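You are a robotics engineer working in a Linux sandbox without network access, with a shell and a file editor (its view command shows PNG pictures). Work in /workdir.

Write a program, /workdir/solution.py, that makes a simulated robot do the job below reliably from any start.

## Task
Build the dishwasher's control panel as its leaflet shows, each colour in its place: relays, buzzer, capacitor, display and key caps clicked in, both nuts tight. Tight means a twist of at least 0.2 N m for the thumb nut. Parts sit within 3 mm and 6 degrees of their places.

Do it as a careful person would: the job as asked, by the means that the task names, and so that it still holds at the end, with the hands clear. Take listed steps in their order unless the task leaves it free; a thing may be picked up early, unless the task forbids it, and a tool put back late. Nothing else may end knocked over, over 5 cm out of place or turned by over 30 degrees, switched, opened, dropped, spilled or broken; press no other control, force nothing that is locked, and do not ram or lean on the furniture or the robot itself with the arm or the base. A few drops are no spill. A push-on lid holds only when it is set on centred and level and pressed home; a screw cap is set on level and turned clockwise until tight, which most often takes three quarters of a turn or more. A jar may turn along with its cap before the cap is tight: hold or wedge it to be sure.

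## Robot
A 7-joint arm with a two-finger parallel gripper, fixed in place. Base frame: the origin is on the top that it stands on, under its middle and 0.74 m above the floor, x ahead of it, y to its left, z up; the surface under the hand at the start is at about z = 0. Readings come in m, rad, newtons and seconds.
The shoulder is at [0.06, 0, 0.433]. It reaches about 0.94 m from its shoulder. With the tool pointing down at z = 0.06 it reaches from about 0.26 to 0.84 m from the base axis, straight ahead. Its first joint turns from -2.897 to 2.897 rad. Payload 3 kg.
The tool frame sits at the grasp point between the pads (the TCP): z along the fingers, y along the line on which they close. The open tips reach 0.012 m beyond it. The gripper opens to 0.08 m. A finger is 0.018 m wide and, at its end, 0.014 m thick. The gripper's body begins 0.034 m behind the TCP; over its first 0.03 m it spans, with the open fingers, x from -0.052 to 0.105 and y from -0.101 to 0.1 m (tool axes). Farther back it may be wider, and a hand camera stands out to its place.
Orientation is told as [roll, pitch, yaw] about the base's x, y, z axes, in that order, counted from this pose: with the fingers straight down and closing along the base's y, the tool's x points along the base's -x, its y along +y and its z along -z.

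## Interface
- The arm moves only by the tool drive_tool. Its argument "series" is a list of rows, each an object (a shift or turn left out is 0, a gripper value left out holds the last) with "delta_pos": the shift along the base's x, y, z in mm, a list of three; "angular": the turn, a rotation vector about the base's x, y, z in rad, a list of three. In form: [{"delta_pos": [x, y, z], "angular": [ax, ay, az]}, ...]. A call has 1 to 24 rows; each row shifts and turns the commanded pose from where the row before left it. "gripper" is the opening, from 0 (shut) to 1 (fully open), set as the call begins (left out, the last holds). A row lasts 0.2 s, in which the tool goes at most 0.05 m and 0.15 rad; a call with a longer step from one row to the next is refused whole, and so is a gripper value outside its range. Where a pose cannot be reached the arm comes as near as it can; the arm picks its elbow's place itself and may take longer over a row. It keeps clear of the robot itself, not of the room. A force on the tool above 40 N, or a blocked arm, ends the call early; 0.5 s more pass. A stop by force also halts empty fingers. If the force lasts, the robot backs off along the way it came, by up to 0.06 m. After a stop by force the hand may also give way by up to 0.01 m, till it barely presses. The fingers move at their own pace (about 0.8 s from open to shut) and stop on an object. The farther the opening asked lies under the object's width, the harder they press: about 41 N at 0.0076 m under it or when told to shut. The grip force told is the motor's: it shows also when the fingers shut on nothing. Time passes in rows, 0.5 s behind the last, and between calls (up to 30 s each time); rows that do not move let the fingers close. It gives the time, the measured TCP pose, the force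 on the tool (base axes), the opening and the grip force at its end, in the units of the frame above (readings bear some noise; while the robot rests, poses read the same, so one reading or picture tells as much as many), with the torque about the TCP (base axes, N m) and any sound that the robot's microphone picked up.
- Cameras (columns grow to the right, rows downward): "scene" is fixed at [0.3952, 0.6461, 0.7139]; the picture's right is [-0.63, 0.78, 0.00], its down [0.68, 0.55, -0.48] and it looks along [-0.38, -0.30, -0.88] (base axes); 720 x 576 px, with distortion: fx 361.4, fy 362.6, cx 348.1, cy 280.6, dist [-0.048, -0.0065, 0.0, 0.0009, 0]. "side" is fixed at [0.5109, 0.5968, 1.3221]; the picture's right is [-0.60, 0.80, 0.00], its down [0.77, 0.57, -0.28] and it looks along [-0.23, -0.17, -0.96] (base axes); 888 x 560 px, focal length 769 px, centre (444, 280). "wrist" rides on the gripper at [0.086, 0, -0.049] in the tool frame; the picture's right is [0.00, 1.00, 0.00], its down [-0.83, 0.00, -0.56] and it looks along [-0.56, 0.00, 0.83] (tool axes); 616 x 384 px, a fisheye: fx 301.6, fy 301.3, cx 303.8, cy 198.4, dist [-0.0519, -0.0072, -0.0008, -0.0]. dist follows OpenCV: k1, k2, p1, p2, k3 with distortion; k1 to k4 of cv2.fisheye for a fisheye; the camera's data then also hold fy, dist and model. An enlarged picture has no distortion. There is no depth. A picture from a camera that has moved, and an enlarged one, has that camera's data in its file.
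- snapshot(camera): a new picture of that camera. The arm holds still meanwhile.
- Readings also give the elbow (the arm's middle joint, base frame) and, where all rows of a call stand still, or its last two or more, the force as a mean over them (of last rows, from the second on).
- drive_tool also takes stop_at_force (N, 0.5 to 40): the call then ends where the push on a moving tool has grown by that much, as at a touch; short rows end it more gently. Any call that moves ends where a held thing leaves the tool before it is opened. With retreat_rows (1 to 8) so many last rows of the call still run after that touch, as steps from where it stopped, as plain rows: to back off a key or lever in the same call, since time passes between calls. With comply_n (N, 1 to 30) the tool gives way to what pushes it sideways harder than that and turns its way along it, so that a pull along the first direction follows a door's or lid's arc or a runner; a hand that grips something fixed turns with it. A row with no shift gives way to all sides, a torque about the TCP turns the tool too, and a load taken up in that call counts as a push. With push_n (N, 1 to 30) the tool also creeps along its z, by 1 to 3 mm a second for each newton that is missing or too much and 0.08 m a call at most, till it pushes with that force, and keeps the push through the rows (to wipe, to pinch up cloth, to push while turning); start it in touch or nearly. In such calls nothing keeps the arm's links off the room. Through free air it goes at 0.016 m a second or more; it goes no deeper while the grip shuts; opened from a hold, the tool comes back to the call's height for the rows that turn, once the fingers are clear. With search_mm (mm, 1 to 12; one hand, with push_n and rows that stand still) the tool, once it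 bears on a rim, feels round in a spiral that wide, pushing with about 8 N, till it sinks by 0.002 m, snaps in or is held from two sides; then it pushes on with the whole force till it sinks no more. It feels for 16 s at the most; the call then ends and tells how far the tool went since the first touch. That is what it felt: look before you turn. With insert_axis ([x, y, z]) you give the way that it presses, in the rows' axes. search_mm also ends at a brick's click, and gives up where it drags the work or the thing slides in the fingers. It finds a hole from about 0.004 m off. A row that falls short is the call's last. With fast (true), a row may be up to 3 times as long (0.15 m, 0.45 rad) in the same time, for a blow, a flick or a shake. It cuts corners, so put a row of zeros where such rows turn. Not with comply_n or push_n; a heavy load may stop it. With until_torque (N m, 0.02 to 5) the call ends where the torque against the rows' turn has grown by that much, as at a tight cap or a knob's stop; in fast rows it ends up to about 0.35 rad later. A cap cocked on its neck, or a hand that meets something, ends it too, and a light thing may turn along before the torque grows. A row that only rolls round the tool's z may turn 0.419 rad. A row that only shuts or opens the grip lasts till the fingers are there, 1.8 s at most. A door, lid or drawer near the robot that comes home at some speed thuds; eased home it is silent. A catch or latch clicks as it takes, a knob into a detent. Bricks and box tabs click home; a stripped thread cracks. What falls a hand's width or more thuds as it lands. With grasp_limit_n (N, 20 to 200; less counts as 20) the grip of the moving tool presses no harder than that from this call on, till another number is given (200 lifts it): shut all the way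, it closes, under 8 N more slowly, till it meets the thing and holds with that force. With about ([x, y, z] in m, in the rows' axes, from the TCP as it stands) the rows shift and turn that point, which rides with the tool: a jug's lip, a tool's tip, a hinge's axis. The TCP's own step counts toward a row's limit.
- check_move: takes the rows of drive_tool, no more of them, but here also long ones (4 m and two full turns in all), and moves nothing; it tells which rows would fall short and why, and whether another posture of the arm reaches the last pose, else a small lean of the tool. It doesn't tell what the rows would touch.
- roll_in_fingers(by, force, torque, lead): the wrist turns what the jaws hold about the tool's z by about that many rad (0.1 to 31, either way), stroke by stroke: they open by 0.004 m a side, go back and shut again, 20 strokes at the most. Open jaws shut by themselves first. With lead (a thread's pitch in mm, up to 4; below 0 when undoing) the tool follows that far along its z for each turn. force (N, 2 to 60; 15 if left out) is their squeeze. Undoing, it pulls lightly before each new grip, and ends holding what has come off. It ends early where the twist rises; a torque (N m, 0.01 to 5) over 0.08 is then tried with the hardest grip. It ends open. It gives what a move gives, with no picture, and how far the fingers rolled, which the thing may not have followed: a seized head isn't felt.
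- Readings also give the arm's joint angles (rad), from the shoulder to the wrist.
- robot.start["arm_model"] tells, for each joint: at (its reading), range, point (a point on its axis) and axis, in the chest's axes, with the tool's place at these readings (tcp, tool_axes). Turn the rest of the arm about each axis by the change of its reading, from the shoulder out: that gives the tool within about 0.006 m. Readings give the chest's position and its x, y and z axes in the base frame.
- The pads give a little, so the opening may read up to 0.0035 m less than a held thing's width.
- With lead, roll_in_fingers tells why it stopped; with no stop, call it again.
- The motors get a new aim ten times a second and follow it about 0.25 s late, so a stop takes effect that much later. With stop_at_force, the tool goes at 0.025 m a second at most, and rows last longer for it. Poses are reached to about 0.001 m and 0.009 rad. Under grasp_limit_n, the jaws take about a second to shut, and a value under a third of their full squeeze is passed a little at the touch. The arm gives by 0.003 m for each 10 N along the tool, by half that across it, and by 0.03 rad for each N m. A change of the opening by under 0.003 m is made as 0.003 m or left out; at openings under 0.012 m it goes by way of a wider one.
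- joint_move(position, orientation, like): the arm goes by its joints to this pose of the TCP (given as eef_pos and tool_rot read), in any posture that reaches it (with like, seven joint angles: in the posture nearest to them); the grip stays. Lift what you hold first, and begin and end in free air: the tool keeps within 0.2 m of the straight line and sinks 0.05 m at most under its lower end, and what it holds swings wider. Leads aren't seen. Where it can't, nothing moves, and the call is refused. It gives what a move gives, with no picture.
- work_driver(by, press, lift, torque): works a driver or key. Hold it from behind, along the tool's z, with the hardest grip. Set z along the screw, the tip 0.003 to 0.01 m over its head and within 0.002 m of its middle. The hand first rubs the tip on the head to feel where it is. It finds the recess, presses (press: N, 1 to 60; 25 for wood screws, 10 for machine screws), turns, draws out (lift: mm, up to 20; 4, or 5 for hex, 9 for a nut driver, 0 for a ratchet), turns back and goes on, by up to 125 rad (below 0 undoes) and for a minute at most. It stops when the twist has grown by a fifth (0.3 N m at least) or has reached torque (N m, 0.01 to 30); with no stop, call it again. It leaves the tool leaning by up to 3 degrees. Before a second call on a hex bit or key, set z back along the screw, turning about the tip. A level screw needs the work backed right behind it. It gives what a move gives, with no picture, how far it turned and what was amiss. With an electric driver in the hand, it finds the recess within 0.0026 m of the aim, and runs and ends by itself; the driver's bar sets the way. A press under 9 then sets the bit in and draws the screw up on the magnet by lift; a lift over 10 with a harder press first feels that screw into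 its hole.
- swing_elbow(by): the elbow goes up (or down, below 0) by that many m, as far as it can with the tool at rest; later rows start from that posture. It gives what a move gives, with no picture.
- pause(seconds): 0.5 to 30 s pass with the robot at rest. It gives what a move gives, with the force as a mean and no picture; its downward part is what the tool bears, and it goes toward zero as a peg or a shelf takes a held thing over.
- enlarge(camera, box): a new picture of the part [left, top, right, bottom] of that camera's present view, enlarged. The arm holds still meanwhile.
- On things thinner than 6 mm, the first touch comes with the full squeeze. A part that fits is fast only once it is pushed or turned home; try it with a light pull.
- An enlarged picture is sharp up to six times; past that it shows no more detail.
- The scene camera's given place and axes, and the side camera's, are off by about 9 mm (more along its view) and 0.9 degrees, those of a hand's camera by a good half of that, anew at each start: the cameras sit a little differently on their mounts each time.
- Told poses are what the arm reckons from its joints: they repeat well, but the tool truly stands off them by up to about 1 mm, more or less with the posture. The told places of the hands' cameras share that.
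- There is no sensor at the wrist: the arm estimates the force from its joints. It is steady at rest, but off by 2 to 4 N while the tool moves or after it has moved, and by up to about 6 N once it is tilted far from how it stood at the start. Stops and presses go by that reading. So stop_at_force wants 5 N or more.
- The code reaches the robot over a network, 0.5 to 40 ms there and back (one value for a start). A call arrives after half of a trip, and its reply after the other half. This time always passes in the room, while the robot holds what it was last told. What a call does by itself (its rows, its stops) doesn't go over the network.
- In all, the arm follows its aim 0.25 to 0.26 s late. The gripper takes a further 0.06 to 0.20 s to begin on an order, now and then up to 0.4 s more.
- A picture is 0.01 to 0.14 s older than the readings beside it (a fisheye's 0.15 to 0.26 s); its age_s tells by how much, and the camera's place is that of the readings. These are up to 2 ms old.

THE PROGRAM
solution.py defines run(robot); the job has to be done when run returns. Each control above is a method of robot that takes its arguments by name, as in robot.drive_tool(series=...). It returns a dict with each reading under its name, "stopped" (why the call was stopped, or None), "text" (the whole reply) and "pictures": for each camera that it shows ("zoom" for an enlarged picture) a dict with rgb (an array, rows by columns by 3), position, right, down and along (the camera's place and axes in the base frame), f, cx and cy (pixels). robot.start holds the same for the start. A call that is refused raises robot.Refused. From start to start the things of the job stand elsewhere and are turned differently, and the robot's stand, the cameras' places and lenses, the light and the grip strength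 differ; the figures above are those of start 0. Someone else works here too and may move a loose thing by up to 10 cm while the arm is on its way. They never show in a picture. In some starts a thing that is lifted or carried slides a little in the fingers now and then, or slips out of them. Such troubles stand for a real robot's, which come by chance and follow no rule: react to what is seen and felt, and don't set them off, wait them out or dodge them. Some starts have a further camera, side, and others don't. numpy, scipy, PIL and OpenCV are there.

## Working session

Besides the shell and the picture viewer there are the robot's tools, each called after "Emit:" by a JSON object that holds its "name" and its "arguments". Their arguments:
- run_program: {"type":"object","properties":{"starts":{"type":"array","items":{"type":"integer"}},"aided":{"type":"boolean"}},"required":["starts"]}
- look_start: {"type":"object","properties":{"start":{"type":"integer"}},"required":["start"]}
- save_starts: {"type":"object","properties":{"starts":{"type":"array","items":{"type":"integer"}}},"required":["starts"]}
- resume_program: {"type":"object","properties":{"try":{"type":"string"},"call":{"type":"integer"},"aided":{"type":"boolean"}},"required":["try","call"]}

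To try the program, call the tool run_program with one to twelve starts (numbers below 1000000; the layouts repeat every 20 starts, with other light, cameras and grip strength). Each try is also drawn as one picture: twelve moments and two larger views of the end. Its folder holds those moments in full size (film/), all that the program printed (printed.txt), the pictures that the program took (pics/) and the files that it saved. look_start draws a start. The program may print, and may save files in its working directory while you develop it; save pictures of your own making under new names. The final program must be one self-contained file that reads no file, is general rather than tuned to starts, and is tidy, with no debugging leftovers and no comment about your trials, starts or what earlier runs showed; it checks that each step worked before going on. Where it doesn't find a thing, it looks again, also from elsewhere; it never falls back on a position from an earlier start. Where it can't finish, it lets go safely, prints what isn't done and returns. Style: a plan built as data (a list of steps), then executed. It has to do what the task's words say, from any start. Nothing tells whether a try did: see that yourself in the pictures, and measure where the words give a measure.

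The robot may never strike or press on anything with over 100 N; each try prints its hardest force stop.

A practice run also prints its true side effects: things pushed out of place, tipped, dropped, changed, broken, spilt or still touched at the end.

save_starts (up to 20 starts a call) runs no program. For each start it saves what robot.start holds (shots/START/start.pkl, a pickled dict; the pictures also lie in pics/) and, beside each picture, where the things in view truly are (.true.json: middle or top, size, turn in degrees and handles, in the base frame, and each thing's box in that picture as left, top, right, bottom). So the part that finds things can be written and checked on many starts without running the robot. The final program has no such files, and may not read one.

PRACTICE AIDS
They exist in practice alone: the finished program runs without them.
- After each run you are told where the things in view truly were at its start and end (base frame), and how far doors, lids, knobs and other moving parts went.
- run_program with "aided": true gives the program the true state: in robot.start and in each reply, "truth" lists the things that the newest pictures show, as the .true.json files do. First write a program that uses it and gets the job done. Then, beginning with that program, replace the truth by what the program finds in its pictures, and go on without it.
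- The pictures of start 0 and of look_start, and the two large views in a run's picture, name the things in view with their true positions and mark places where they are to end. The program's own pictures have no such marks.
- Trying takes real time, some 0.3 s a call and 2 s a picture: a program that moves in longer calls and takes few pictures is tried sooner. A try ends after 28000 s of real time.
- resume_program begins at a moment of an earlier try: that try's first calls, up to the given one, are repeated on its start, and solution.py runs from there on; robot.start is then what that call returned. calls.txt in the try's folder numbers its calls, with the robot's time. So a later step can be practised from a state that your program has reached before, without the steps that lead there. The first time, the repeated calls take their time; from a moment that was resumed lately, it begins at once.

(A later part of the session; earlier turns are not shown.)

```bash
cd /workdir; python3 -c "
import cv2,numpy as np,pickle,json
np.set_printoptions(precision=3,suppress=True)
ims=[cv2.imread(f'shots/{i}/pics/000_wrist.png') for i in range(20)]
print([i.shape for i in ims])
ims=[cv2.resize(i,(462,288)) for i in ims]
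cv2.imwrite('pics/m1.png',np.vstack([np.hstack(ims[k:k+4]) for k in range(0,20,4)]))
ims=[cv2.resize(cv2.imread(f'shots/{i}/pics/000_side.png'),(444,280)) for i in range(20)]
cv2.imwrite('pics/m2.png',np.vstack([np.hstack(ims[k:k+4]) for k in range(0,20,4)]))
for i in range(20):
    d=pickle.load(open(f'shots/{i}/start.pkl','rb'))
    w=d['pictures']['wrist']
    print(i,d['eef_pos'],d['tool_rot'],d['joint angles'],d['chest position'],w['position']-d['eef_pos'],w['along'],w['f'],w['cx'],w['cy'],w.get('model'),w.get('dist'), d['pictures']['scene']['position'],d['pictures']['side']['position'])
import matplotlib
"
```

```text
[(384, 616, 3), (384, 616, 3), (384, 616, 3), (384, 616, 3), (384, 616, 3), (384, 616, 3), (384, 616, 3), (384, 616, 3), (384, 616, 3), (384, 616, 3), (384, 616, 3), (384, 616, 3), (384, 616, 3), (384, 616, 3), (384, 616, 3), (384, 616, 3), (384, 616, 3), (384, 616, 3), (384, 616, 3), (384, 616, 3)]
0 [-0.0399, 0.5008, 0.286] [0.0, 0.0, 0.0] [2.175, 0.117, -0.405, 2.349, 0.073, 0.686, 1.714] [-0.0001, 0.0002, 0.4332] [-0.087  0.     0.049] [ 0.562  0.001 -0.827] 301.6 303.8 198.4 fisheye [-0.052 -0.007 -0.001 -0.   ] [0.395 0.646 0.714] [0.511 0.597 1.322]
1 [0.4631, 0.0751, 0.3285] [0.0, 0.0, 0.0] [0.138, -0.257, 0.047, 2.646, 0.017, 0.752, 0.171] [-0.0, 0.0, 0.433] [-0.086  0.     0.049] [ 0.562  0.001 -0.827] 301.6 303.8 198.4 fisheye [-0.052 -0.007 -0.001 -0.   ] [-1.593 -1.745  1.172] [-2.794 -0.921  1.173]
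2 [0.2395, 0.3581, 0.3474] [0.0, 0.0, 0.0] [1.077, -0.325, 0.03, 2.655, 0.014, 0.812, 1.096] [-0.0001, 0.0001, 0.4327] [-0.086  0.001  0.049] [ 0.561  0.001 -0.828] 301.6 303.8 198.4 fisheye [-0.052 -0.007 -0.001 -0.   ] [0.398 0.498 0.553] [ 0.315 -2.205  0.855]
3 [0.2691, -0.404, 0.3165] [0.0, 0.0, 0.0] [-1.079, -0.101, -0.016, 2.515, -0.002, 0.726, -1.091] [0.0001, -0.0001, 0.4329] [-0.086  0.     0.049] [ 0.561  0.    -0.828] 301.6 303.8 198.4 fisheye [-0.052 -0.007 -0.001 -0.   ] [-3.486 -1.127  0.419] [-1.937 -2.331  0.565]
4 [0.3616, 0.3799, 0.3447] [0.002, -0.002, 0.002] [0.88, -0.07, 0.021, 2.395, 0.0, 0.815, 0.899] [-0.0001, 0.0, 0.4332] [-0.087 -0.001  0.049] [ 0.564  0.    -0.826] 301.6 303.8 198.4 fisheye [-0.052 -0.007 -0.001 -0.   ] [0.05  0.645 0.713] [ 0.559 -1.57   1.325]
5 [0.1558, 0.4017, 0.2722] [0.0, 0.0, 0.0] [1.278, -0.112, 0.061, 2.679, 0.012, 0.574, 1.326] [0.0, 0.0001, 0.4331] [-0.087 -0.     0.049] [ 0.562  0.001 -0.827] 301.6 303.8 198.4 fisheye [-0.052 -0.007 -0.001 -0.   ] [ 0.4   -0.491  0.716] [0.42  0.469 1.364]
6 [-0.0217, 0.5179, 0.3145] [0.0, 0.0, 0.003] [2.014, 0.093, -0.288, 2.285, 0.037, 0.768, 1.698] [-0.0, 0.0, 0.4328] [-0.086 -0.001  0.05 ] [ 0.561  0.002 -0.828] 301.6 303.8 198.4 fisheye [-0.052 -0.007 -0.001 -0.   ] [ 0.5   -1.945  0.951] [-0.997 -2.842  1.092]
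7 [0.4167, -0.3473, 0.3173] [0.0, 0.0, 0.0] [-0.757, 0.016, -0.016, 2.374, 0.0, 0.754, -0.773] [0.0, -0.0, 0.4332] [-0.086  0.     0.049] [ 0.562  0.001 -0.827] 301.6 303.8 198.4 fisheye [-0.052 -0.007 -0.001 -0.   ] [-2.043 -2.353  1.373] [-0.72  -2.734  1.373]
8 [0.4841, -0.0274, 0.2852] [0.0, 0.002, 0.002] [0.216, -0.117, -0.286, 2.632, -0.058, 0.623, -0.024] [0.0001, -0.0001, 0.433] [-0.086 -0.001  0.049] [ 0.562  0.001 -0.827] 301.6 303.8 198.4 fisheye [-0.052 -0.007 -0.001 -0.   ] [-1.217 -1.964  1.563] [-2.462 -1.163  1.356]
9 [0.3622, 0.2355, 0.3602] [-0.002, 0.002, 0.0] [0.606, -0.407, 0.058, 2.69, 0.03, 0.86, 0.639] [-0.0001, -0.0001, 0.4331] [-0.086  0.     0.05 ] [ 0.561 -0.001 -0.828] 301.6 303.8 198.4 fisheye [-0.052 -0.007 -0.001 -0.   ] [ 0.401 -0.489  0.558] [ 0.573 -1.707  1.169]
10 [0.3872, -0.2118, 0.3189] [-0.002, -0.002, 0.002] [-0.565, -0.3, -0.009, 2.719, -0.005, 0.721, -0.572] [-0.0001, 0.0, 0.433] [-0.086 -0.     0.049] [ 0.564 -0.001 -0.826] 301.6 303.8 198.4 fisheye [-0.052 -0.007 -0.001 -0.   ] [-1.638 -3.073  0.851] [-0.027 -2.979  0.852]
11 [0.1524, -0.4018, 0.3424] [0.0, 0.0, 0.0] [-1.339, -0.278, -0.005, 2.625, -0.002, 0.794, -1.342] [-0.0001, 0.0001, 0.4328] [-0.086 -0.     0.05 ] [ 0.564 -0.001 -0.826] 301.6 303.8 198.4 fisheye [-0.052 -0.007 -0.001 -0.   ] [-2.341 -1.329  1.343] [-1.013 -1.734  1.341]
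12 [0.48, -0.0719, 0.3703] [0.0, 0.0, -0.002] [-0.169, -0.286, 0.0, 2.55, -0.002, 0.876, -0.168] [0.0001, 0.0, 0.4331] [-0.087  0.001  0.05 ] [ 0.561 -0.    -0.828] 301.6 303.8 198.4 fisheye [-0.052 -0.007 -0.001 -0.   ] [-1.485 -3.166  1.273] [ 0.548 -2.045  1.347]
13 [0.3145, -0.3279, 0.3635] [0.0, 0.0, 0.0] [-0.908, -0.309, -0.003, 2.592, -0.002, 0.859, -0.909] [0.0, -0.0, 0.433] [-0.085  0.     0.049] [ 0.561 -0.    -0.828] 301.6 303.8 198.4 fisheye [-0.052 -0.007 -0.001 -0.   ] [-1.506 -1.565  1.491] [-2.87  -0.221  1.492]
14 [0.4974, 0.1672, 0.2746] [0.0, 0.0, 0.0] [0.365, 0.026, 0.0, 2.498, 0.0, 0.618, 0.367] [-0.0, 0.0, 0.433] [-0.086  0.001  0.049] [ 0.563 -0.001 -0.826] 301.6 303.8 198.4 fisheye [-0.052 -0.007 -0.001 -0.   ] [-1.1   -1.873  0.697] [-2.898 -0.389  1.199]
15 [0.5086, -0.0995, 0.3583] [0.0, 0.0, 0.0] [0.407, -0.202, -0.62, 2.459, -0.157, 0.853, -0.099] [0.0, -0.0, 0.4329] [-0.086  0.001  0.049] [ 0.562 -0.001 -0.827] 301.6 303.8 198.4 fisheye [-0.052 -0.007 -0.001 -0.   ] [ 0.49  -1.669  1.544] [-1.279 -2.339  1.547]
16 [-0.0772, 0.3996, 0.3264] [0.0, 0.0, 0.0] [1.285, -0.262, 0.63, 2.606, 0.223, 0.763, 1.735] [0.0, -0.0001, 0.4331] [-0.086  0.001  0.049] [ 0.562 -0.    -0.827] 301.6 303.8 198.4 fisheye [-0.052 -0.007 -0.001 -0.   ] [0.396 0.495 0.714] [ 0.504 -2.442  0.533]
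17 [0.2283, -0.4951, 0.3114] [0.0, 0.0, 0.0] [-1.229, 0.091, -0.014, 2.292, 0.002, 0.757, -1.244] [0.0, -0.0001, 0.4328] [-0.086  0.001  0.049] [ 0.563 -0.001 -0.827] 301.6 303.8 198.4 fisheye [-0.052 -0.007 -0.001 -0.   ] [-2.875 -1.278  0.915] [-3.245 -1.583  0.541]
18 [0.4566, -0.1645, 0.3581] [0.0, 0.0, 0.0] [0.161, -0.298, -0.553, 2.552, -0.206, 0.855, -0.237] [0.0001, 0.0002, 0.4331] [-0.087  0.     0.049] [ 0.562  0.    -0.827] 301.6 303.8 198.4 fisheye [-0.052 -0.007 -0.001 -0.   ] [-1.09  -1.579  1.482] [-2.302 -1.169  1.484]
19 [0.3029, 0.4307, 0.2978] [0.0, 0.0, 0.002] [1.054, 0.044, 0.002, 2.398, 0.0, 0.702, 1.056] [0.0001, 0.0002, 0.4331] [-0.086 -0.     0.05 ] [ 0.561  0.    -0.828] 301.6 303.8 198.4 fisheye [-0.052 -0.007 -0.001 -0.   ] [ 0.403 -0.49   0.558] [ 0.477 -1.422  1.403]Traceback (most recent call last):
  File "<string>", line 14, in <module>
    import matplotlib
ModuleNotFoundError: No module named 'matplotlib'
```

View /workdir/pics/m1.png

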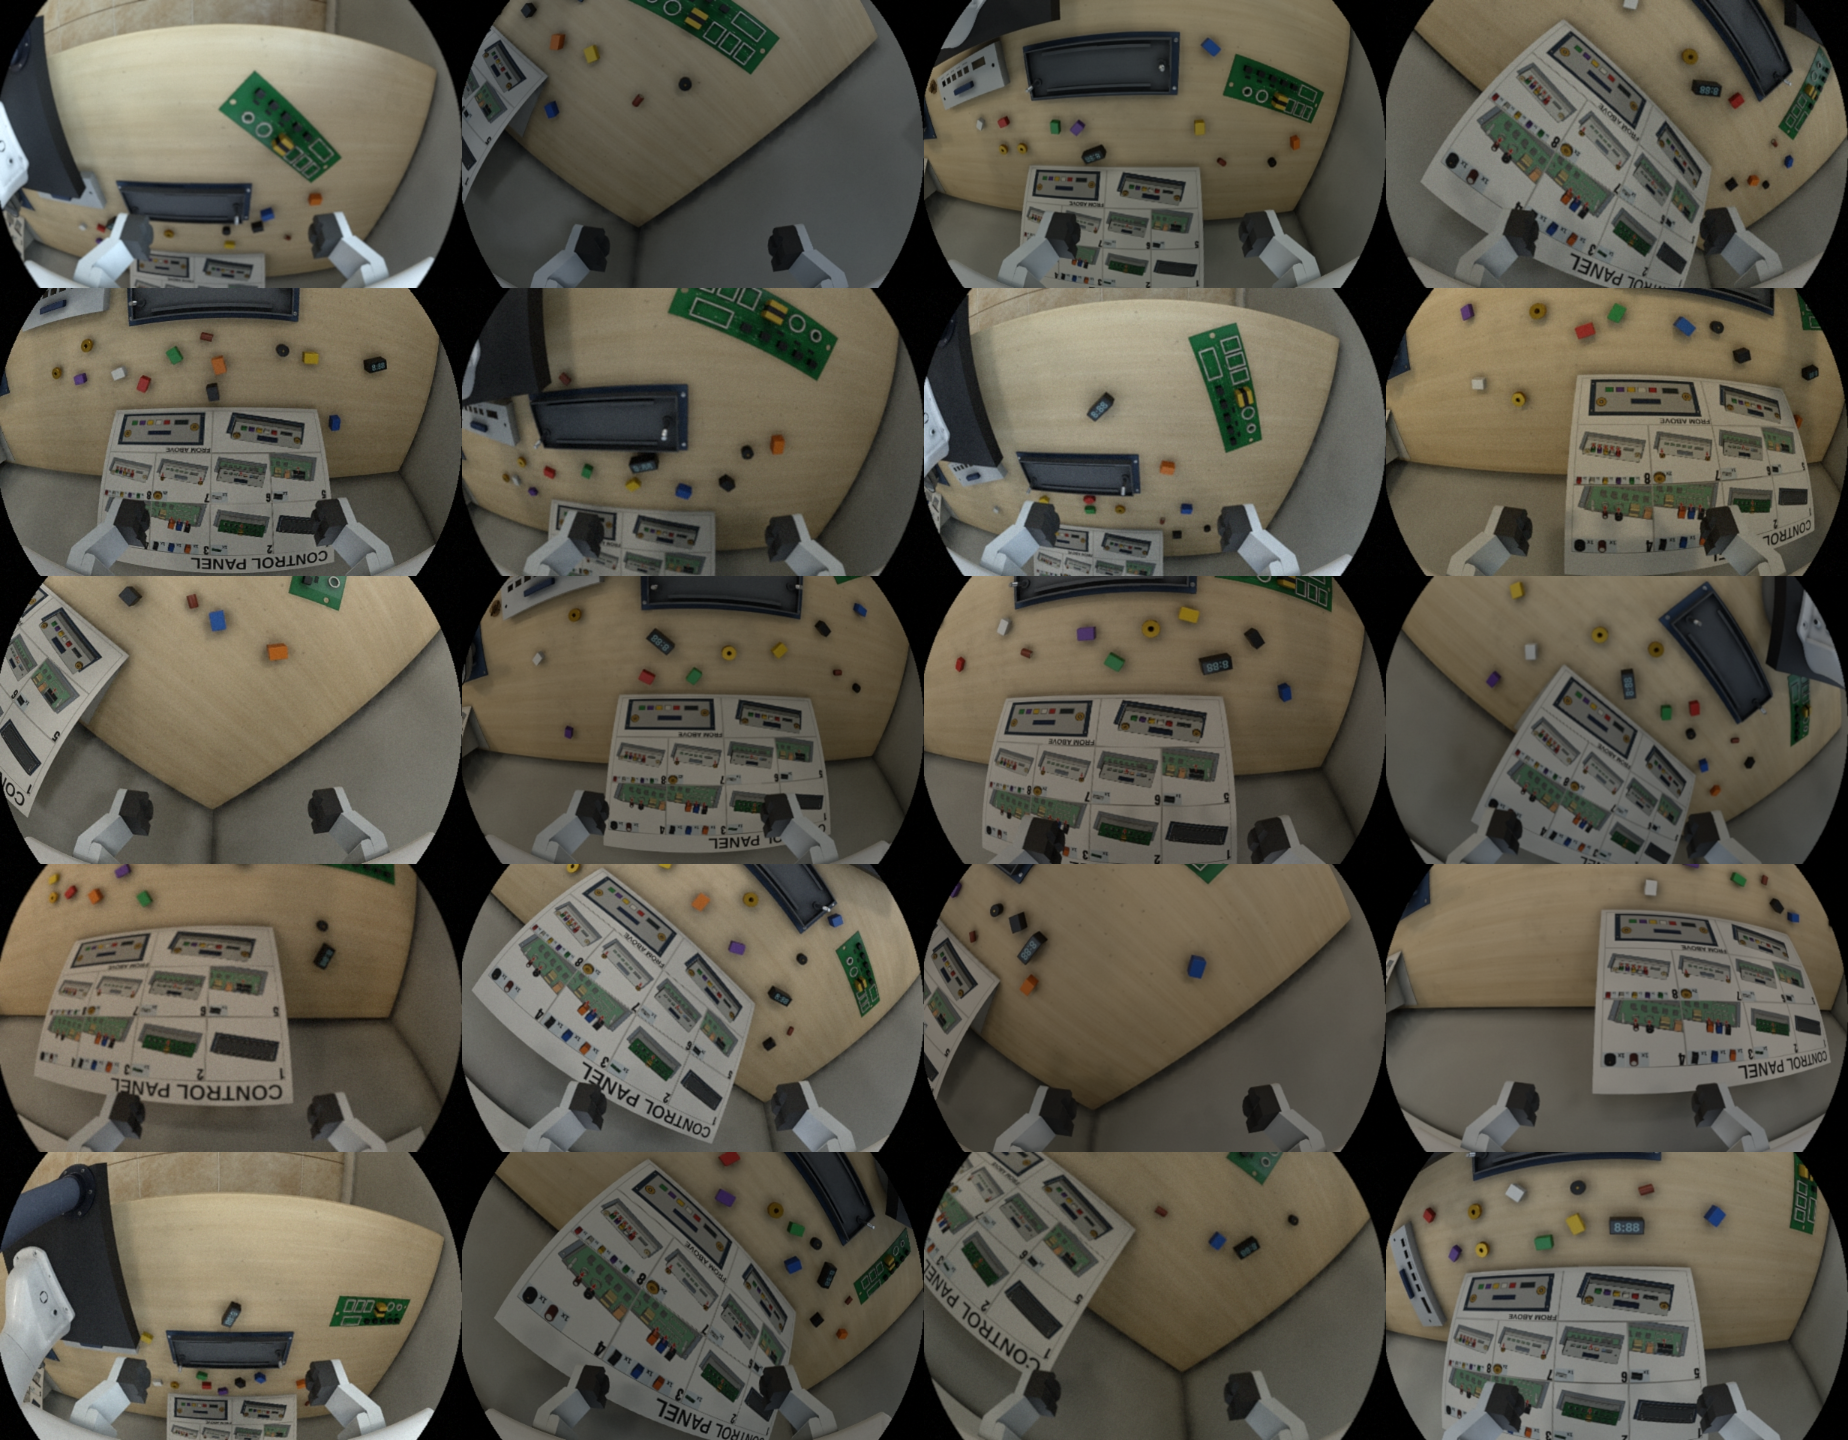

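View /workdir/pics/m2.png

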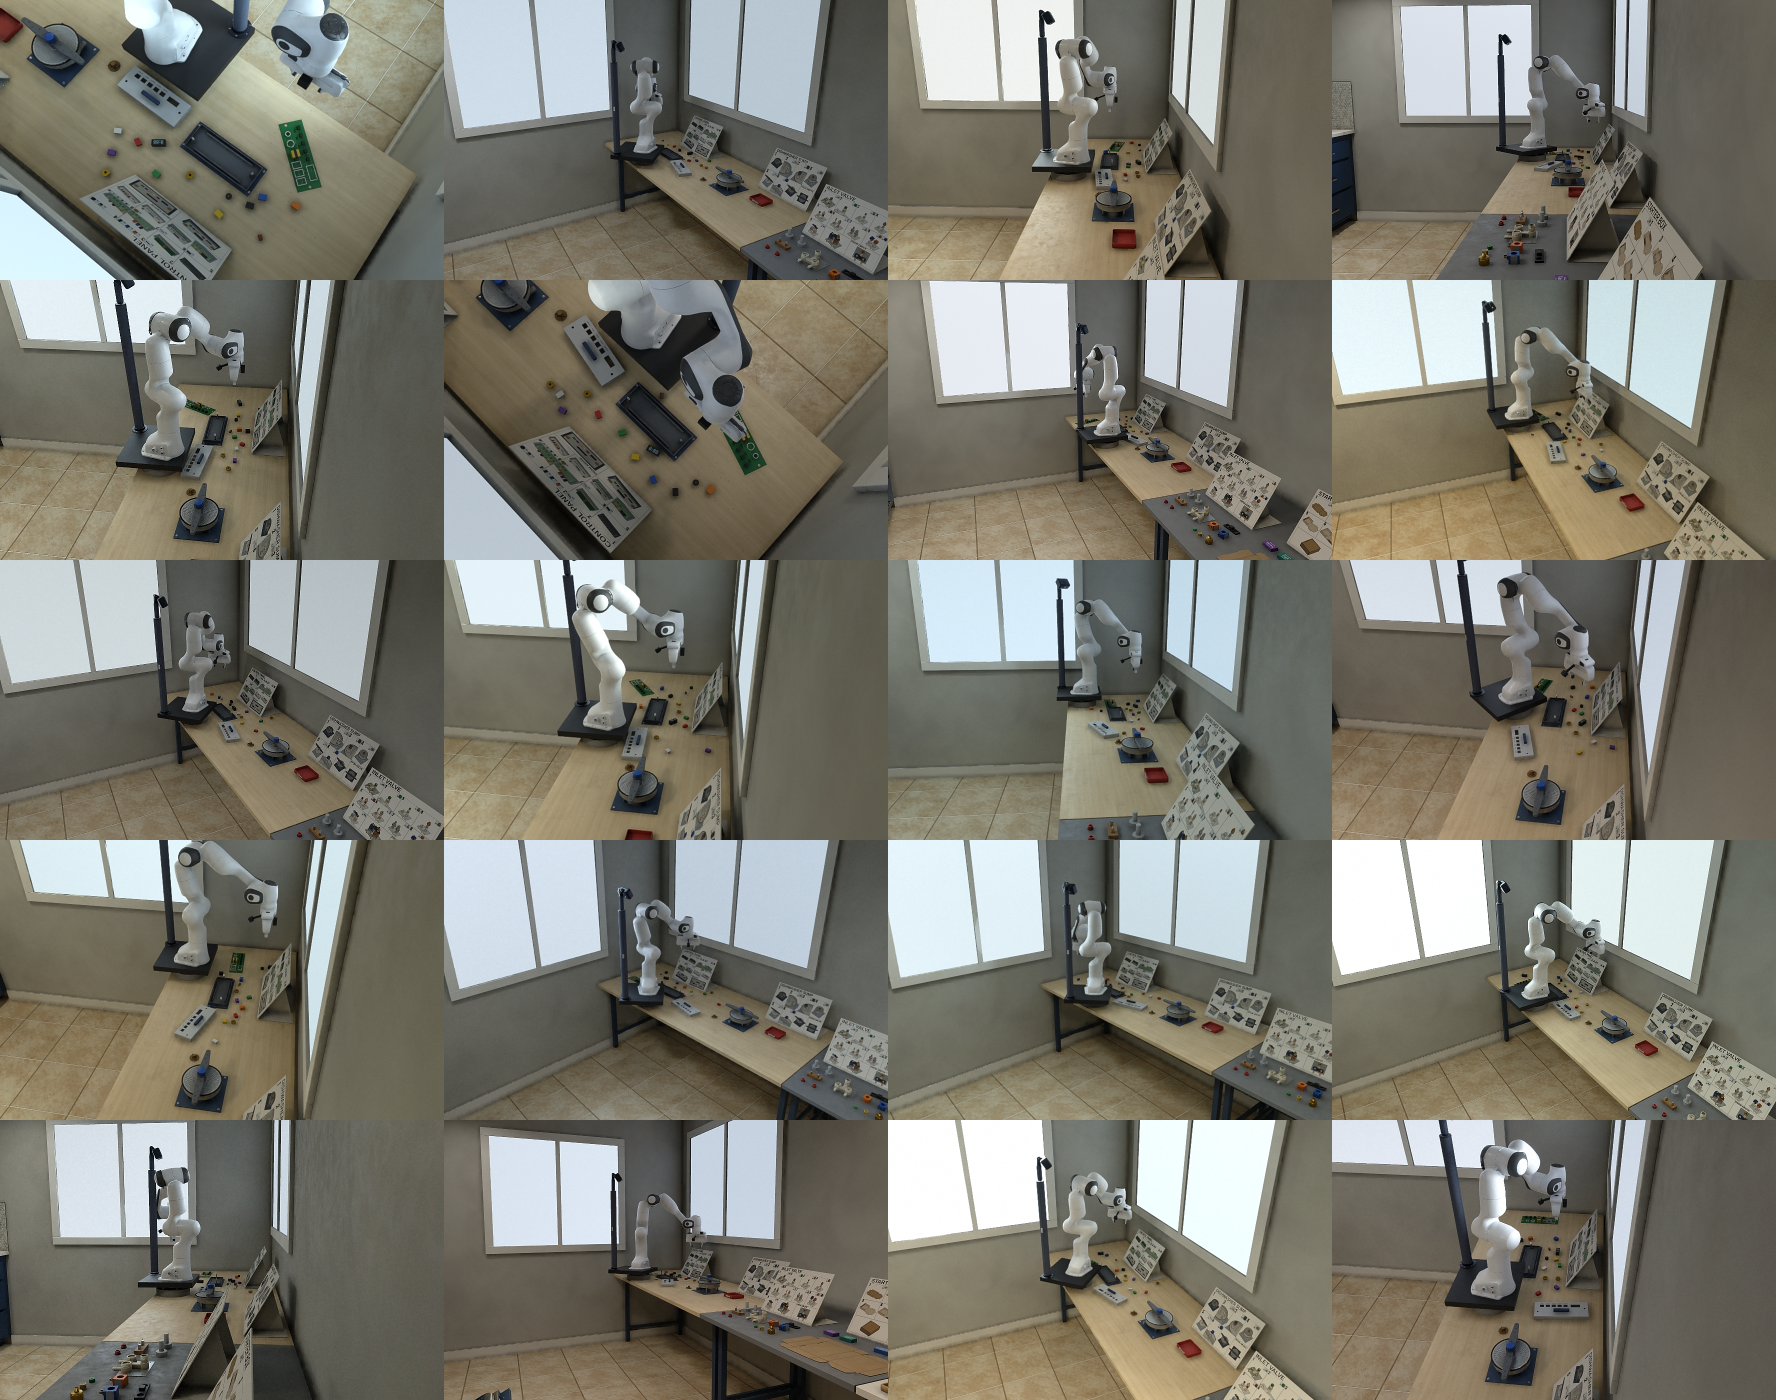

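```bash
cd /workdir; cat > solution.py <<'E'
import numpy as np, pickle
def run(robot):
    print([a for a in dir(robot) if not a.startswith('_')])
    import time
    for box in ([40,80,400,330],[200,220,400,330],[40,200,240,330],[200,140,400,240],[60,140,240,230],[80,75,220,150],[210,75,380,150],[130,190,290,270]):
        t=time.time()
        r=robot.enlarge(camera='wrist',box=box)
        p=r['pictures']['zoom']
        print(r['text'],{k:(v if k!='rgb' else v.shape) for k,v in p.items()},time.time()-t)
    print(robot.start.get('truth'))
E
```

```text
(no output)
```

Emit:
{"name": "run_program", "arguments": {"starts": [12], "aided": true}}

```text
start 12: the program ran to its end; ended at 0 s after 8 calls; force stops 0; side effects: none; picture: runs/004_start12/film.png
truly, at the start (base frame, m): circuit board middle [0.29, 0.166, 0.012], turned 93.0 degrees; panel fascia middle [0.157, -0.505, 0.021], turned -108.0 degrees; black relay middle [0.207, -0.001, 0.011], turned -81.0 degrees; blue relay middle [0.343, -0.048, 0.011], turned -6.0 degrees; orange relay middle [0.385, -0.334, 0.011], turned 115.0 degrees; display module middle [0.523, 0.121, 0.012], turned -22.0 degrees; round buzzer middle [0.462, 0.108, 0.008], turned -6.0 degrees; brown capacitor middle [0.339, -0.101, 0.007], turned -102.0 degrees; red key cap middle [0.357, -0.405, 0.008], turned 28.0 degrees; white key cap middle [0.282, -0.628, 0.008], turned 61.0 degrees; yellow key cap middle [0.305, -0.462, 0.008], turned 2.0 degrees; purple key cap middle [0.347, -0.268, 0.008], turned 18.0 degrees; green key cap middle [0.412, -0.225, 0.008], turned -62.0 degrees; thumb nut middle [0.33, -0.176, 0.008], turned 67.0 degrees; thumb nut middle [0.353, -0.465, 0.008], turned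 -43.0 degrees; panel leaflet middle [0.572, -0.2, 0.133], turned -90.0 degrees
truly, at the end (base frame, m): circuit board middle [0.29, 0.166, 0.012], turned 93.0 degrees; panel fascia middle [0.157, -0.505, 0.021], turned -108.0 degrees; black relay middle [0.207, -0.001, 0.011], turned -81.0 degrees; blue relay middle [0.343, -0.048, 0.011], turned -6.0 degrees; orange relay middle [0.385, -0.334, 0.011], turned 115.0 degrees; display module middle [0.523, 0.121, 0.012], turned -22.0 degrees; round buzzer middle [0.462, 0.108, 0.008], turned -6.0 degrees; brown capacitor middle [0.339, -0.101, 0.007], turned -102.0 degrees; red key cap middle [0.357, -0.405, 0.008], turned 28.0 degrees; white key cap middle [0.282, -0.628, 0.008], turned 61.0 degrees; yellow key cap middle [0.305, -0.462, 0.008], turned 2.0 degrees; purple key cap middle [0.347, -0.268, 0.008], turned 18.0 degrees; green key cap middle [0.412, -0.225, 0.008], turned -62.0 degrees; thumb nut middle [0.33, -0.176, 0.008], turned 67.0 degrees; thumb nut middle [0.353, -0.465, 0.008], turned -43.0 degrees; panel leaflet middle [0.572, -0.2, 0.133], turned -90.0 degrees
-1.e-04]), 'down': array([ 8.275e-01, -8.000e-04,  5.615e-01]), 'along': array([ 5.615e-01, -7.000e-04, -8.275e-01]), 'f': 963.8, 'cx': 659.9, 'cy': 187.2, 'age_s': 0.251, 'rgb': (616, 616, 3)} 0.5818736553192139
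[{'name': 'circuit board', 'centre': [0.29, 0.166, 0.012], 'size': [0.256, 0.088, 0.024], 'yaw': 93.0, 'tilt': 0, 'foot_top_z': [0.0, 0.024]}, {'name': 'panel fascia', 'centre': [0.157, -0.505, 0.021], 'size': [0.27, 0.1, 0.041], 'yaw': -108.0, 'tilt': 0, 'foot_top_z': [0.0, 0.041]}, {'name': 'black relay', 'centre': [0.207, -0.001, 0.011], 'size': [0.02, 0.028, 0.021], 'yaw': -81.0, 'tilt': 0, 'foot_top_z': [0.0, 0.021]}, {'name': 'blue relay', 'centre': [0.343, -0.048, 0.011], 'size': [0.02, 0.028, 0.021], 'yaw': -6.0, 'tilt': 0, 'foot_top_z': [0.0, 0.021]}, {'name': 'orange relay', 'centre': [0.385, -0.334, 0.011], 'size': [0.02, 0.028, 0.021], 'yaw': 115.0, 'tilt': 0, 'foot_top_z': [0.0, 0.021]}, {'name': 'display module', 'centre': [0.523, 0.121, 0.012], 'size': [0.05, 0.022, 0.024], 'yaw': -22.0, 'tilt': 0, 'foot_top_z': [0.0, 0.024]}, {'name': 'round buzzer', 'centre': [0.462, 0.108, 0.008], 'size': [0.022, 0.022, 0.016], 'yaw': -6.0, 'tilt': 0, 'foot_top_z': [0.0, 0.016]}, {'name': 'brown capacitor', 'centre': [0.339, -0.101, 0.007], 'size': [0.014, 0.014, 0.021], 'yaw': -102.0, 'tilt': 90, 'foot_top_z': [0.0, 0.014]}, {'name': 'red key cap', 'centre': [0.357, -0.405, 0.008], 'size': [0.02, 0.016, 0.028], 'yaw': 28.0, 'tilt': 90, 'foot_top_z': [0.0, 0.016]}, {'name': 'white key cap', 'centre': [0.282, -0.628, 0.008], 'size': [0.02, 0.016, 0.028], 'yaw': 61.0, 'tilt': 90, 'foot_top_z': [0.0, 0.016]}, {'name': 'yellow key cap', 'centre': [0.305, -0.462, 0.008], 'size': [0.02, 0.016, 0.028], 'yaw': 2.0, 'tilt': 90, 'foot_top_z': [0.0, 0.016]}, {'name': 'purple key cap', 'centre': [0.347, -0.268, 0.008], 'size': [0.02, 0.016, 0.028], 'yaw': 18.0, 'tilt': 90, 'foot_top_z': [0.0, 0.016]}, {'name': 'green key cap', 'centre': [0.412, -0.225, 0.008], 'size': [0.02, 0.016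, 0.028], 'yaw': -62.0, 'tilt': 90, 'foot_top_z': [0.0, 0.016]}, {'name': 'thumb nut', 'centre': [0.33, -0.176, 0.008], 'size': [0.027, 0.027, 0.015], 'yaw': 67.0, 'tilt': 0, 'foot_top_z': [0.0, 0.015]}, {'name': 'thumb nut', 'centre': [0.353, -0.465, 0.008], 'size': [0.027, 0.027, 0.015], 'yaw': -43.0, 'tilt': 0, 'foot_top_z': [0.0, 0.015]}, {'name': 'panel leaflet', 'centre': [0.572, -0.2, 0.133], 'size': [0.42, 0.193, 0.265], 'yaw': -90.0, 'tilt': 0, 'foot_top_z': [0.0, 0.265]}]
```

```bash
cd /workdir; ls -R runs/004_start12; cat runs/004_start12/printed.txt | head -30 | cut -c1-600; cat runs/004_start12/calls.txt; python3 -c "
import cv2,numpy as np,glob
fs=sorted(glob.glob('runs/004_start12/pics/*zoom*.png'))
ims=[cv2.imread(f)[::-1,::-1] for f in fs]
print([i.shape for i in ims])
ims=[cv2.resize(i,(616,616)) for i in ims]
cv2.imwrite('pics/m1.png',np.vstack([np.hstack(ims[0:3]),np.hstack(ims[3:6])]))
cv2.imwrite('pics/m2.png',np.hstack(ims[5:8]))
"
```

```text
runs/004_start12:
calls.txt
film
film.png
pics
printed.txt
solution.py

runs/004_start12/film:
00_0s.png
01_0s.png
02_0s.png
03_0s.png
04_0s.png
05_0s.png
06_0s.png
07_0s.png
08_0s.png
09_0s.png
10_0s.png
11_0s.png

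runs/004_start12/pics:
000_scene.json
000_scene.png
000_side.json
000_side.png
000_wrist.json
000_wrist.png
001_zoom.json
001_zoom.png
002_zoom.json
002_zoom.png
003_zoom.json
003_zoom.png
004_zoom.json
004_zoom.png
005_zoom.json
005_zoom.png
006_zoom.json
006_zoom.png
007_zoom.json
007_zoom.png
008_zoom.json
008_zoom.png
['Refused', 'start']
1.07 times; it has an f, cx and cy of its own {'position': array([ 0.3934, -0.0715,  0.4199]), 'right': array([ 5.e-04,  1.e+00, -2.e-04]), 'down': array([ 8.274e-01, -2.000e-04,  5.616e-01]), 'along': array([ 5.616e-01, -5.000e-04, -8.274e-01]), 'f': 322.2, 'cx': 499.4, 'cy': 291.4, 'age_s': 0.26, 'rgb': (616, 616, 3)} 0.8523764610290527
2.71 times; it has an f, cx and cy of its own {'position': array([ 0.3934, -0.0716,  0.42  ]), 'right': array([ 6.e-04,  1.e+00, -2.e-04]), 'down': array([ 8.274e-01, -3.000e-04,  5.616e-01]), 'along': array([ 5.616e-01, -6.000e-04, -8.274e-01]), 'f': 816.7, 'cx': 320.8, 'cy': 74.8, 'age_s': 0.234, 'rgb': (616, 616, 3)} 0.49542903900146484
1.53 times; it has an f, cx and cy of its own {'position': array([ 0.3934, -0.0716,  0.42  ]), 'right': array([ 7.e-04,  1.e+00, -2.e-04]), 'down': array([ 8.274e-01, -4.000e-04,  5.616e-01]), 'along': array([ 5.616e-01, -6.000e-04, -8.274e-01]), 'f': 461.3, 'cx': 715.2, 'cy': 127.9, 'age_s': 0.24, 'rgb': (616, 616, 3)} 0.5164501667022705
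2.90 times; it has an f, cx and cy of its own {'position': array([ 0.3934, -0.0716,  0.42  ]), 'right': array([ 8.e-04,  1.e+00, -2.e-04]), 'down': array([ 8.274e-01, -5.000e-04,  5.616e-01]), 'along': array([ 5.616e-01, -6.000e-04, -8.274e-01]), 'f': 874.5, 'cx': 320.7, 'cy': 334.3, 'age_s': 0.247, 'rgb': (616, 616, 3)} 0.516761302947998
2.18 times; it has an f, cx and cy of its own {'position': array([ 0.3934, -0.0716,  0.42  ]), 'right': array([ 8.e-04,  1.e+00, -2.e-04]), 'down': array([ 8.274e-01, -6.000e-04,  5.616e-01]), 'along': array([ 5.616e-01, -6.000e-04, -8.274e-01]), 'f': 658.4, 'cx': 757.6, 'cy': 350.5, 'age_s': 0.254, 'rgb': (616, 616, 3)} 0.49761343002319336
2.59 times; it has an f, cx and cy of its own {'position': array([ 0.3934, -0.0716,  0.42  ]), 'right': array([ 9.e-04,  1.e+00, -1.e-04]), 'down': array([ 8.274e-01, -7.000e-04,  5.616e-01]), 'along': array([ 5.616e-01, -7.000e-04, -8.274e-01]), 'f': 782.3, 'cx': 842.3, 'cy': 605.8, 'age_s': 0.261, 'rgb': (616, 616, 3)} 0.498218297958374
3.26 times; it has an f, cx and cy of its own {'position': array([ 0.3934, -0.0716,  0.42  ]), 'right': array([ 1.e-03,  1.e+00, -1.e-04]), 'down': array([ 8.274e-01, -7.000e-04,  5.616e-01]), 'along': array([ 5.616e-01, -7.000e-04, -8.274e-01]), 'f': 983.9, 'cx': 342.0, 'cy': 612.8, 'age_s': 0.234, 'rgb': (616, 616, 3)} 0.5083556175231934
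3.20 times; it has an f, cx and cy of its own {'position': array([ 0.3934, -0.0716,  0.4199]), 'right': array([ 1.e-03,  1.e+00, -1.e-04]), 'down': array([ 8.275e-01, -8.000e-04,  5.615e-01]), 'along': array([ 5.615e-01, -7.000e-04, -8.275e-01]), 'f': 963.8, 'cx': 659.9, 'cy': 187.2, 'age_s': 0.251, 'rgb': (616, 616, 3)} 0.5818736553192139
[{'name': 'circuit board', 'centre': [0.29, 0.166, 0.012], 'size': [0.256, 0.088, 0.024], 'yaw': 93.0, 'tilt': 0, 'foot_top_z': [0.0, 0.024]}, {'name': 'panel fascia', 'centre': [0.157, -0.505, 0.021], 'size': [0.27, 0.1, 0.041], 'yaw': -108.0, 'tilt': 0, 'foot_top_z': [0.0, 0.041]}, {'name': 'black relay', 'centre': [0.207, -0.001, 0.011], 'size': [0.02, 0.028, 0.021], 'yaw': -81.0, 'tilt': 0, 'foot_top_z': [0.0, 0.021]}, {'name': 'blue relay', 'centre': [0.343, -0.048, 0.011], 'size': [0.02, 0.028, 0.021], 'yaw': -6.0, 'tilt': 0, 'foot_top_z': [0.0, 0.021]}, {'name': 'orange relay', 'centre'
1 0.1 s enlarge
2 0.1 s enlarge
3 0.1 s enlarge
4 0.2 s enlarge
5 0.2 s enlarge
6 0.2 s enlarge
7 0.3 s enlarge
8 0.3 s enlarge
[(616, 616, 3), (616, 616, 3), (616, 616, 3), (616, 616, 3), (616, 616, 3), (616, 616, 3), (616, 616, 3), (616, 616, 3)]
```

View /workdir/pics/m1.png

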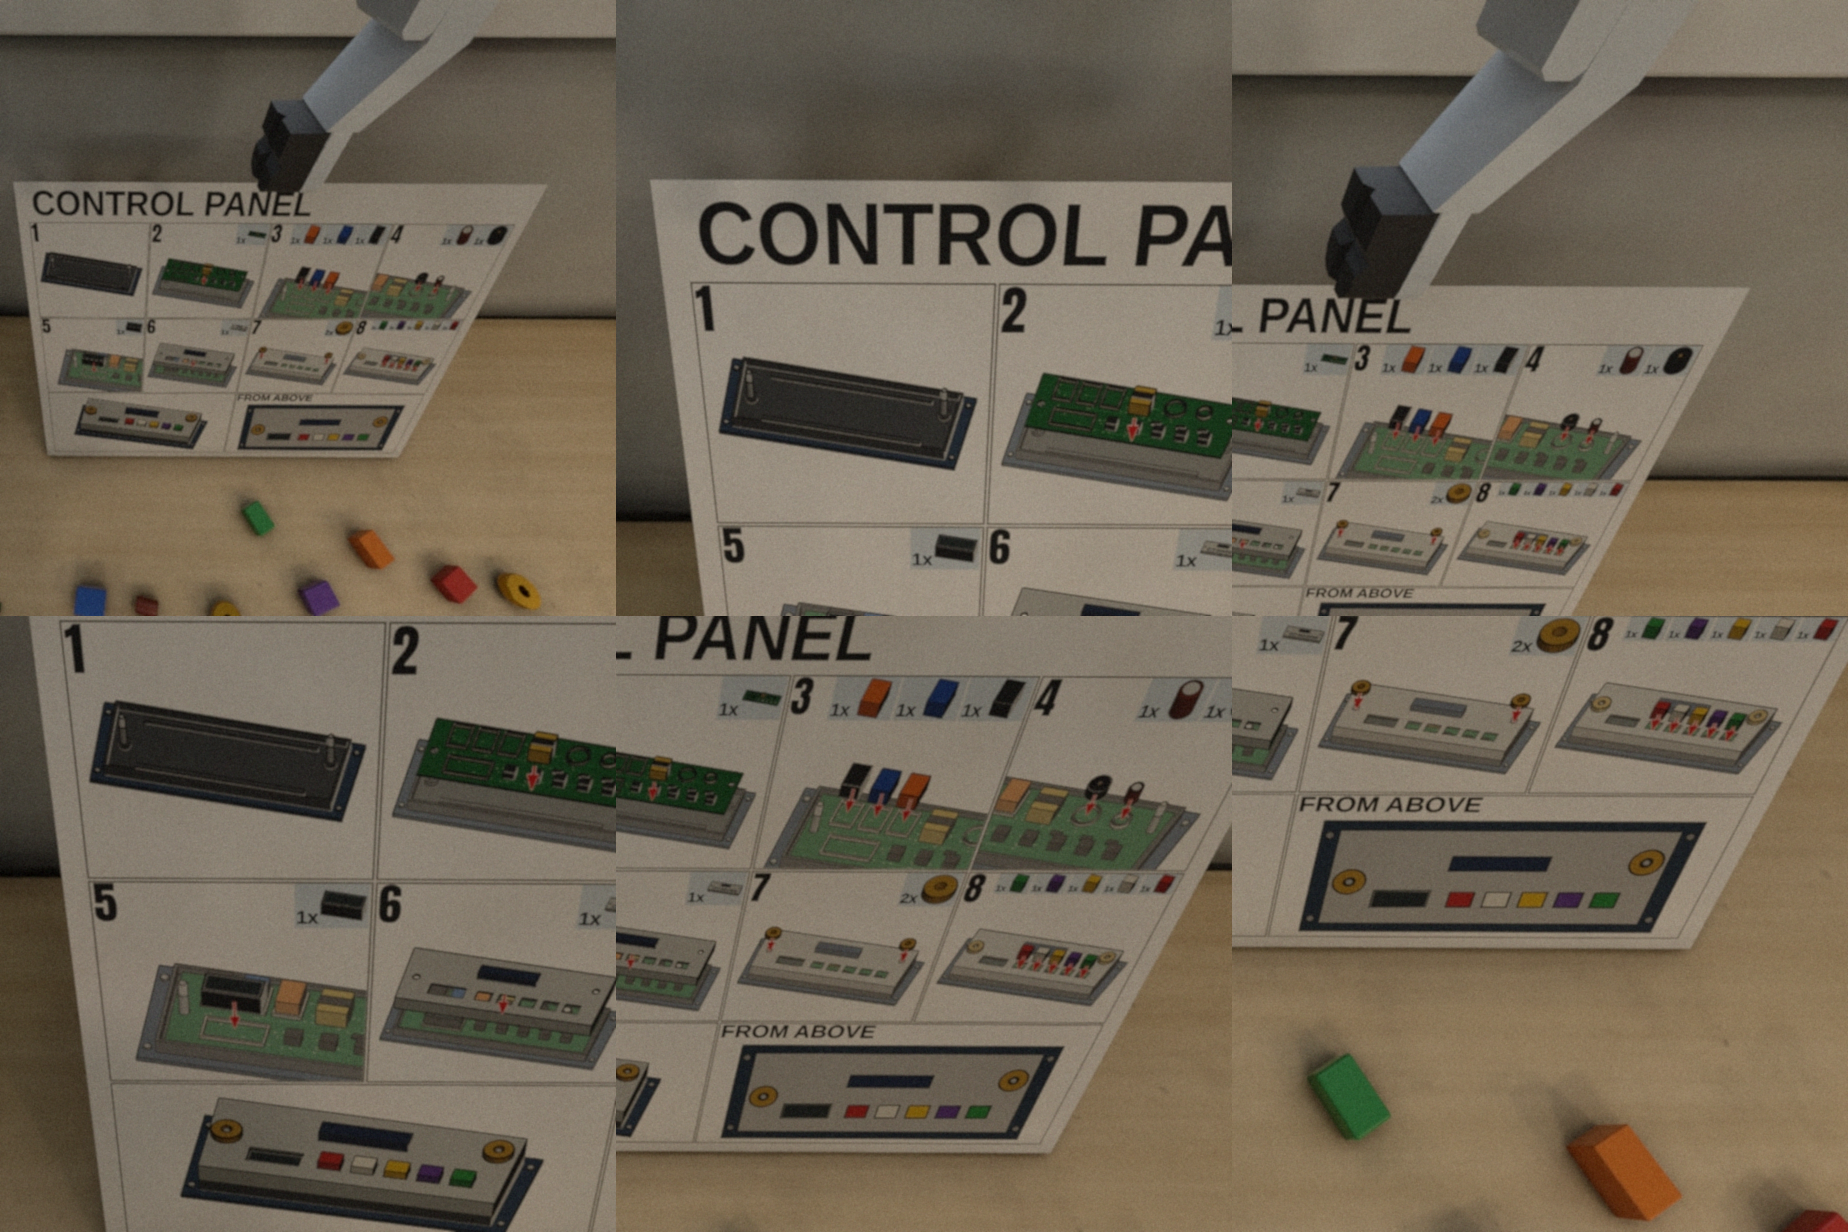

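```bash
mkdir -p /workdir/dev; cd /workdir
cat > dev/base.py <<'E'
import numpy as np, pickle, cv2, time
from scipy.spatial.transform import Rotation as Rot
np.set_printoptions(precision=4,suppress=True,linewidth=160)
DOWN=np.diag([-1.,1.,-1.])
def R_of(rpy): return Rot.from_euler('xyz',rpy).as_matrix()@DOWN
def rpy_of(R): return Rot.from_matrix(R@DOWN).as_euler('xyz')
def Rz(a): return Rot.from_rotvec([0,0,a]).as_matrix()
def Ry(a): return Rot.from_rotvec([0,a,0]).as_matrix()
def Rx(a): return Rot.from_rotvec([a,0,0]).as_matrix()
CAMP=np.array([0.086,0,-0.049])
class Bot:
    def __init__(s,robot):
        s.r=robot; s.last=robot.start; s.n=0; s.truth=robot.start.get('truth')
    @property
    def p(s): return np.array(s.last['eef_pos'])
    @property
    def R(s): return R_of(s.last['tool_rot'])
    def call(s,name,**k):
        t=time.time()
        r=getattr(s.r,name)(**k)
        if 'eef_pos' in r: s.last=r
        if r.get('truth'): s.truth=r['truth']
        s.dt=time.time()-t
        return r
    def move(s,p,R=None,step=0.04,**k):
        R=s.R if R is None else R
        d=np.array(p)-s.p; w=Rot.from_matrix(R@s.R.T).as_rotvec()
        n=int(max(1,np.ceil(np.linalg.norm(d)/step),np.ceil(np.linalg.norm(w)/0.14)))
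        while n>0:
            m=min(n,24); d=np.array(p)-s.p; w=Rot.from_matrix(R@s.R.T).as_rotvec()
            r=s.call('drive_tool',series=[dict(delta_pos=list(d/n*1000),angular=list(w/n))]*m,**k); n-=m
            if r['stopped']: print('STOP',r['stopped']); break
        return r
    def jmove(s,p,R,like=None):
        k=dict(position=list(map(float,p)),orientation=list(map(float,rpy_of(R))))
        if like is not None: k['like']=list(map(float,like))
        return s.call('joint_move',**k)
    def zoom(s,half,c=(303.8,198.4),name=None):
        r=s.call('enlarge',camera='wrist',box=[int(c[0]-half),int(c[1]-half),int(c[0]+half),int(c[1]+half)])
        p=r['pictures']['zoom']; p=dict(p,tcp=s.p,R=s.R,truth=r.get('truth'))
        pickle.dump(p,open(f'{name or s.n}.pkl','wb')); s.n+=1
        return p
    def snap(s,name=None):
        r=s.call('snapshot',camera='wrist')
        p=r['pictures']['wrist']; p=dict(p,tcp=s.p,R=s.R,truth=r.get('truth'))
        pickle.dump(p,open(f'{name or s.n}.pkl','wb')); s.n+=1
        return p
    def look(s,target,dist,yaw=0,tilt=0):
        R=Rz(yaw)@Ry(tilt)@DOWN
        al=R@np.array([-0.5623,0,0.8269])
        return np.array(target)-al*dist-R@CAMP,R
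    def thing(s,n): return [t for t in s.truth if t['name']==n][0]
E
cat > solution.py <<'E'
import sys,os; sys.path.insert(0,'/workdir/dev')
from base import *
def run(robot):
    b=Bot(robot); print(os.getcwd())
    def go(t,d,yaw,tilt):
        p,R=b.look(t,d,yaw,tilt); r=b.move(p,R); print(p,b.p,b.last['joint angles'],b.dt,list(r['pictures'])); return r
    r=go([0.071,0.61,0.0],0.3,0.87,0.597); print(r['text'],r.keys())
    b.zoom(140,name='board0')
    for i,c in enumerate([(303,130),(303,198),(303,266)]): b.zoom(50,c,name=f'board0_{i}')
    go([0.071,0.61,0.0],0.25,-0.7+np.pi,-0.1); b.zoom(150,name='board1')
    for i,c in enumerate([(220,198),(303,198),(390,198)]): b.zoom(50,c,name=f'board1_{i}')
    go([0.071,0.61,0.0],0.3,0.87,0.3)
    go([0.071,0.61,0.0],0.25,-0.7,-0.1); b.zoom(150,name='board2')
    for i,c in enumerate([(220,198),(303,198),(390,198)]): b.zoom(50,c,name=f'board2_{i}')
    go([0.22,0.38,0.0],0.33,0,0.597); b.zoom(150,name='hous0')
    for i,c in enumerate([(200,198),(303,198),(400,198)]): b.zoom(55,c,name=f'hous0_{i}')
    go([0.22,0.38,0.0],0.3,1.57,0.1); b.zoom(150,name='hous1')
E
```

```text
(no output)
```

Emit:
{"name": "run_program", "arguments": {"starts": [0], "aided": true}}

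```text
start 0: the program ran to its end; ended at 19 s after 23 calls; force stops 0; side effects: none; picture: runs/005_start0/film.png
truly, at the start (base frame, m): circuit board middle [0.071, 0.61, 0.012], turned -130.0 degrees; panel fascia middle [0.211, 0.058, 0.021], turned -90.0 degrees; black relay middle [0.324, 0.573, 0.011], turned 19.0 degrees; blue relay middle [0.275, 0.591, 0.011], turned 25.0 degrees; orange relay middle [0.231, 0.698, 0.011], turned -1.0 degrees; display module middle [0.338, 0.185, 0.012], turned -53.0 degrees; round buzzer middle [0.341, 0.497, 0.008], turned -146.0 degrees; brown capacitor middle [0.388, 0.663, 0.007], turned -128.0 degrees; red key cap middle [0.38, 0.121, 0.008], turned 151.0 degrees; white key cap middle [0.392, 0.037, 0.008], turned -149.0 degrees; yellow key cap middle [0.41, 0.505, 0.008], turned -8.0 degrees; purple key cap middle [0.465, 0.072, 0.008], turned -154.0 degrees; green key cap middle [0.429, 0.248, 0.008], turned 176.0 degrees; thumb nut middle [0.363, 0.345, 0.008], turned 86.0 degrees; thumb nut middle [0.532, 0.105, 0.008], turned 177.0 degrees
truly, at the end (base frame, m): circuit board middle [0.071, 0.61, 0.012], turned -130.0 degrees; panel fascia middle [0.211, 0.058, 0.021], turned -90.0 degrees; black relay middle [0.324, 0.573, 0.011], turned 19.0 degrees; blue relay middle [0.275, 0.591, 0.011], turned 25.0 degrees; orange relay middle [0.231, 0.698, 0.011], turned -1.0 degrees; display module middle [0.338, 0.185, 0.012], turned -53.0 degrees; round buzzer middle [0.341, 0.497, 0.008], turned -146.0 degrees; brown capacitor middle [0.388, 0.663, 0.007], turned -128.0 degrees; red key cap middle [0.38, 0.121, 0.008], turned 151.0 degrees; white key cap middle [0.392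, 0.037, 0.008], turned -149.0 degrees; yellow key cap middle [0.41, 0.505, 0.008], turned -8.0 degrees; purple key cap middle [0.465, 0.072, 0.008], turned -154.0 degrees; green key cap middle [0.429, 0.248, 0.008], turned 176.0 degrees; thumb nut middle [0.363, 0.345, 0.008], turned 86.0 degrees; thumb nut middle [0.532, 0.105, 0.008], turned 177.0 degrees; panel leaflet middle [0.572, 0.4, 0.133], turned -90.0 degrees
/workdir/runs/005_start0
[0.0991 0.6433 0.2111] [0.0988 0.6431 0.2106] [1.539, 0.904, -0.182, 1.248, 0.426, 1.55, 0.386] 1.2929084300994873 []
time_s: 3.0
eef_pos: [0.0988, 0.6431, 0.2106]
tool_rot: [0.005, 0.597, 0.873]
ft_force: [1.4, -1.0, -0.9]
wrist_torque: [-0.15, 0.24, -0.14]
finger_gap: 0.0801
grasp_force: 0.1
joint angles: [1.539, 0.904, -0.182, 1.248, 0.426, 1.55, 0.386]
elbow: [0.084, 0.2978, 0.565]
joints allow a turn about the tool's z of: [1.745, -4.538]
chest position: [-0.0001, 0.0002, 0.4332]
chest axes: [[1.0, 0.0, 0.0], [0.0, 1.0, 0.0], [0.0, 0.0, 1.0]] dict_keys(['stopped', 'text', 'time_s', 'eef_pos', 'tool_rot', 'ft_force', 'wrist_torque', 'finger_gap', 'grasp_force', 'joint angles', 'elbow', "joints allow a turn about the tool's z of", 'chest position', 'chest axes', 'truth', 'pictures'])
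[0.1246 0.5649 0.1515] [0.1255 0.5654 0.1512] [1.421, 0.529, 0.031, 2.168, 0.173, 0.393, -1.148] 1.52647066116333 []
[0.058  0.5946 0.2146] [0.0586 0.5941 0.2153] [1.768, 0.565, -0.265, 1.836, 0.374, 1.033, 0.419] 1.171692132949829 []
[0.0174 0.6551 0.1515] [0.018  0.6554 0.1519] [2.19, 0.881, -0.618, 1.682, 0.55, 0.838, 2.046] 1.226341724395752 []
[0.2635 0.38   0.2411] [0.2631 0.3799 0.2407] [1.562, 0.237, -0.649, 2.351, 0.674, 1.121, 0.433] 1.1155242919921875 []
[0.22   0.3176 0.2063] [0.2201 0.3182 0.2059] [1.614, -0.024, -0.513, 2.803, -0.148, 0.456, -0.339] 1.1014540195465088 []
```

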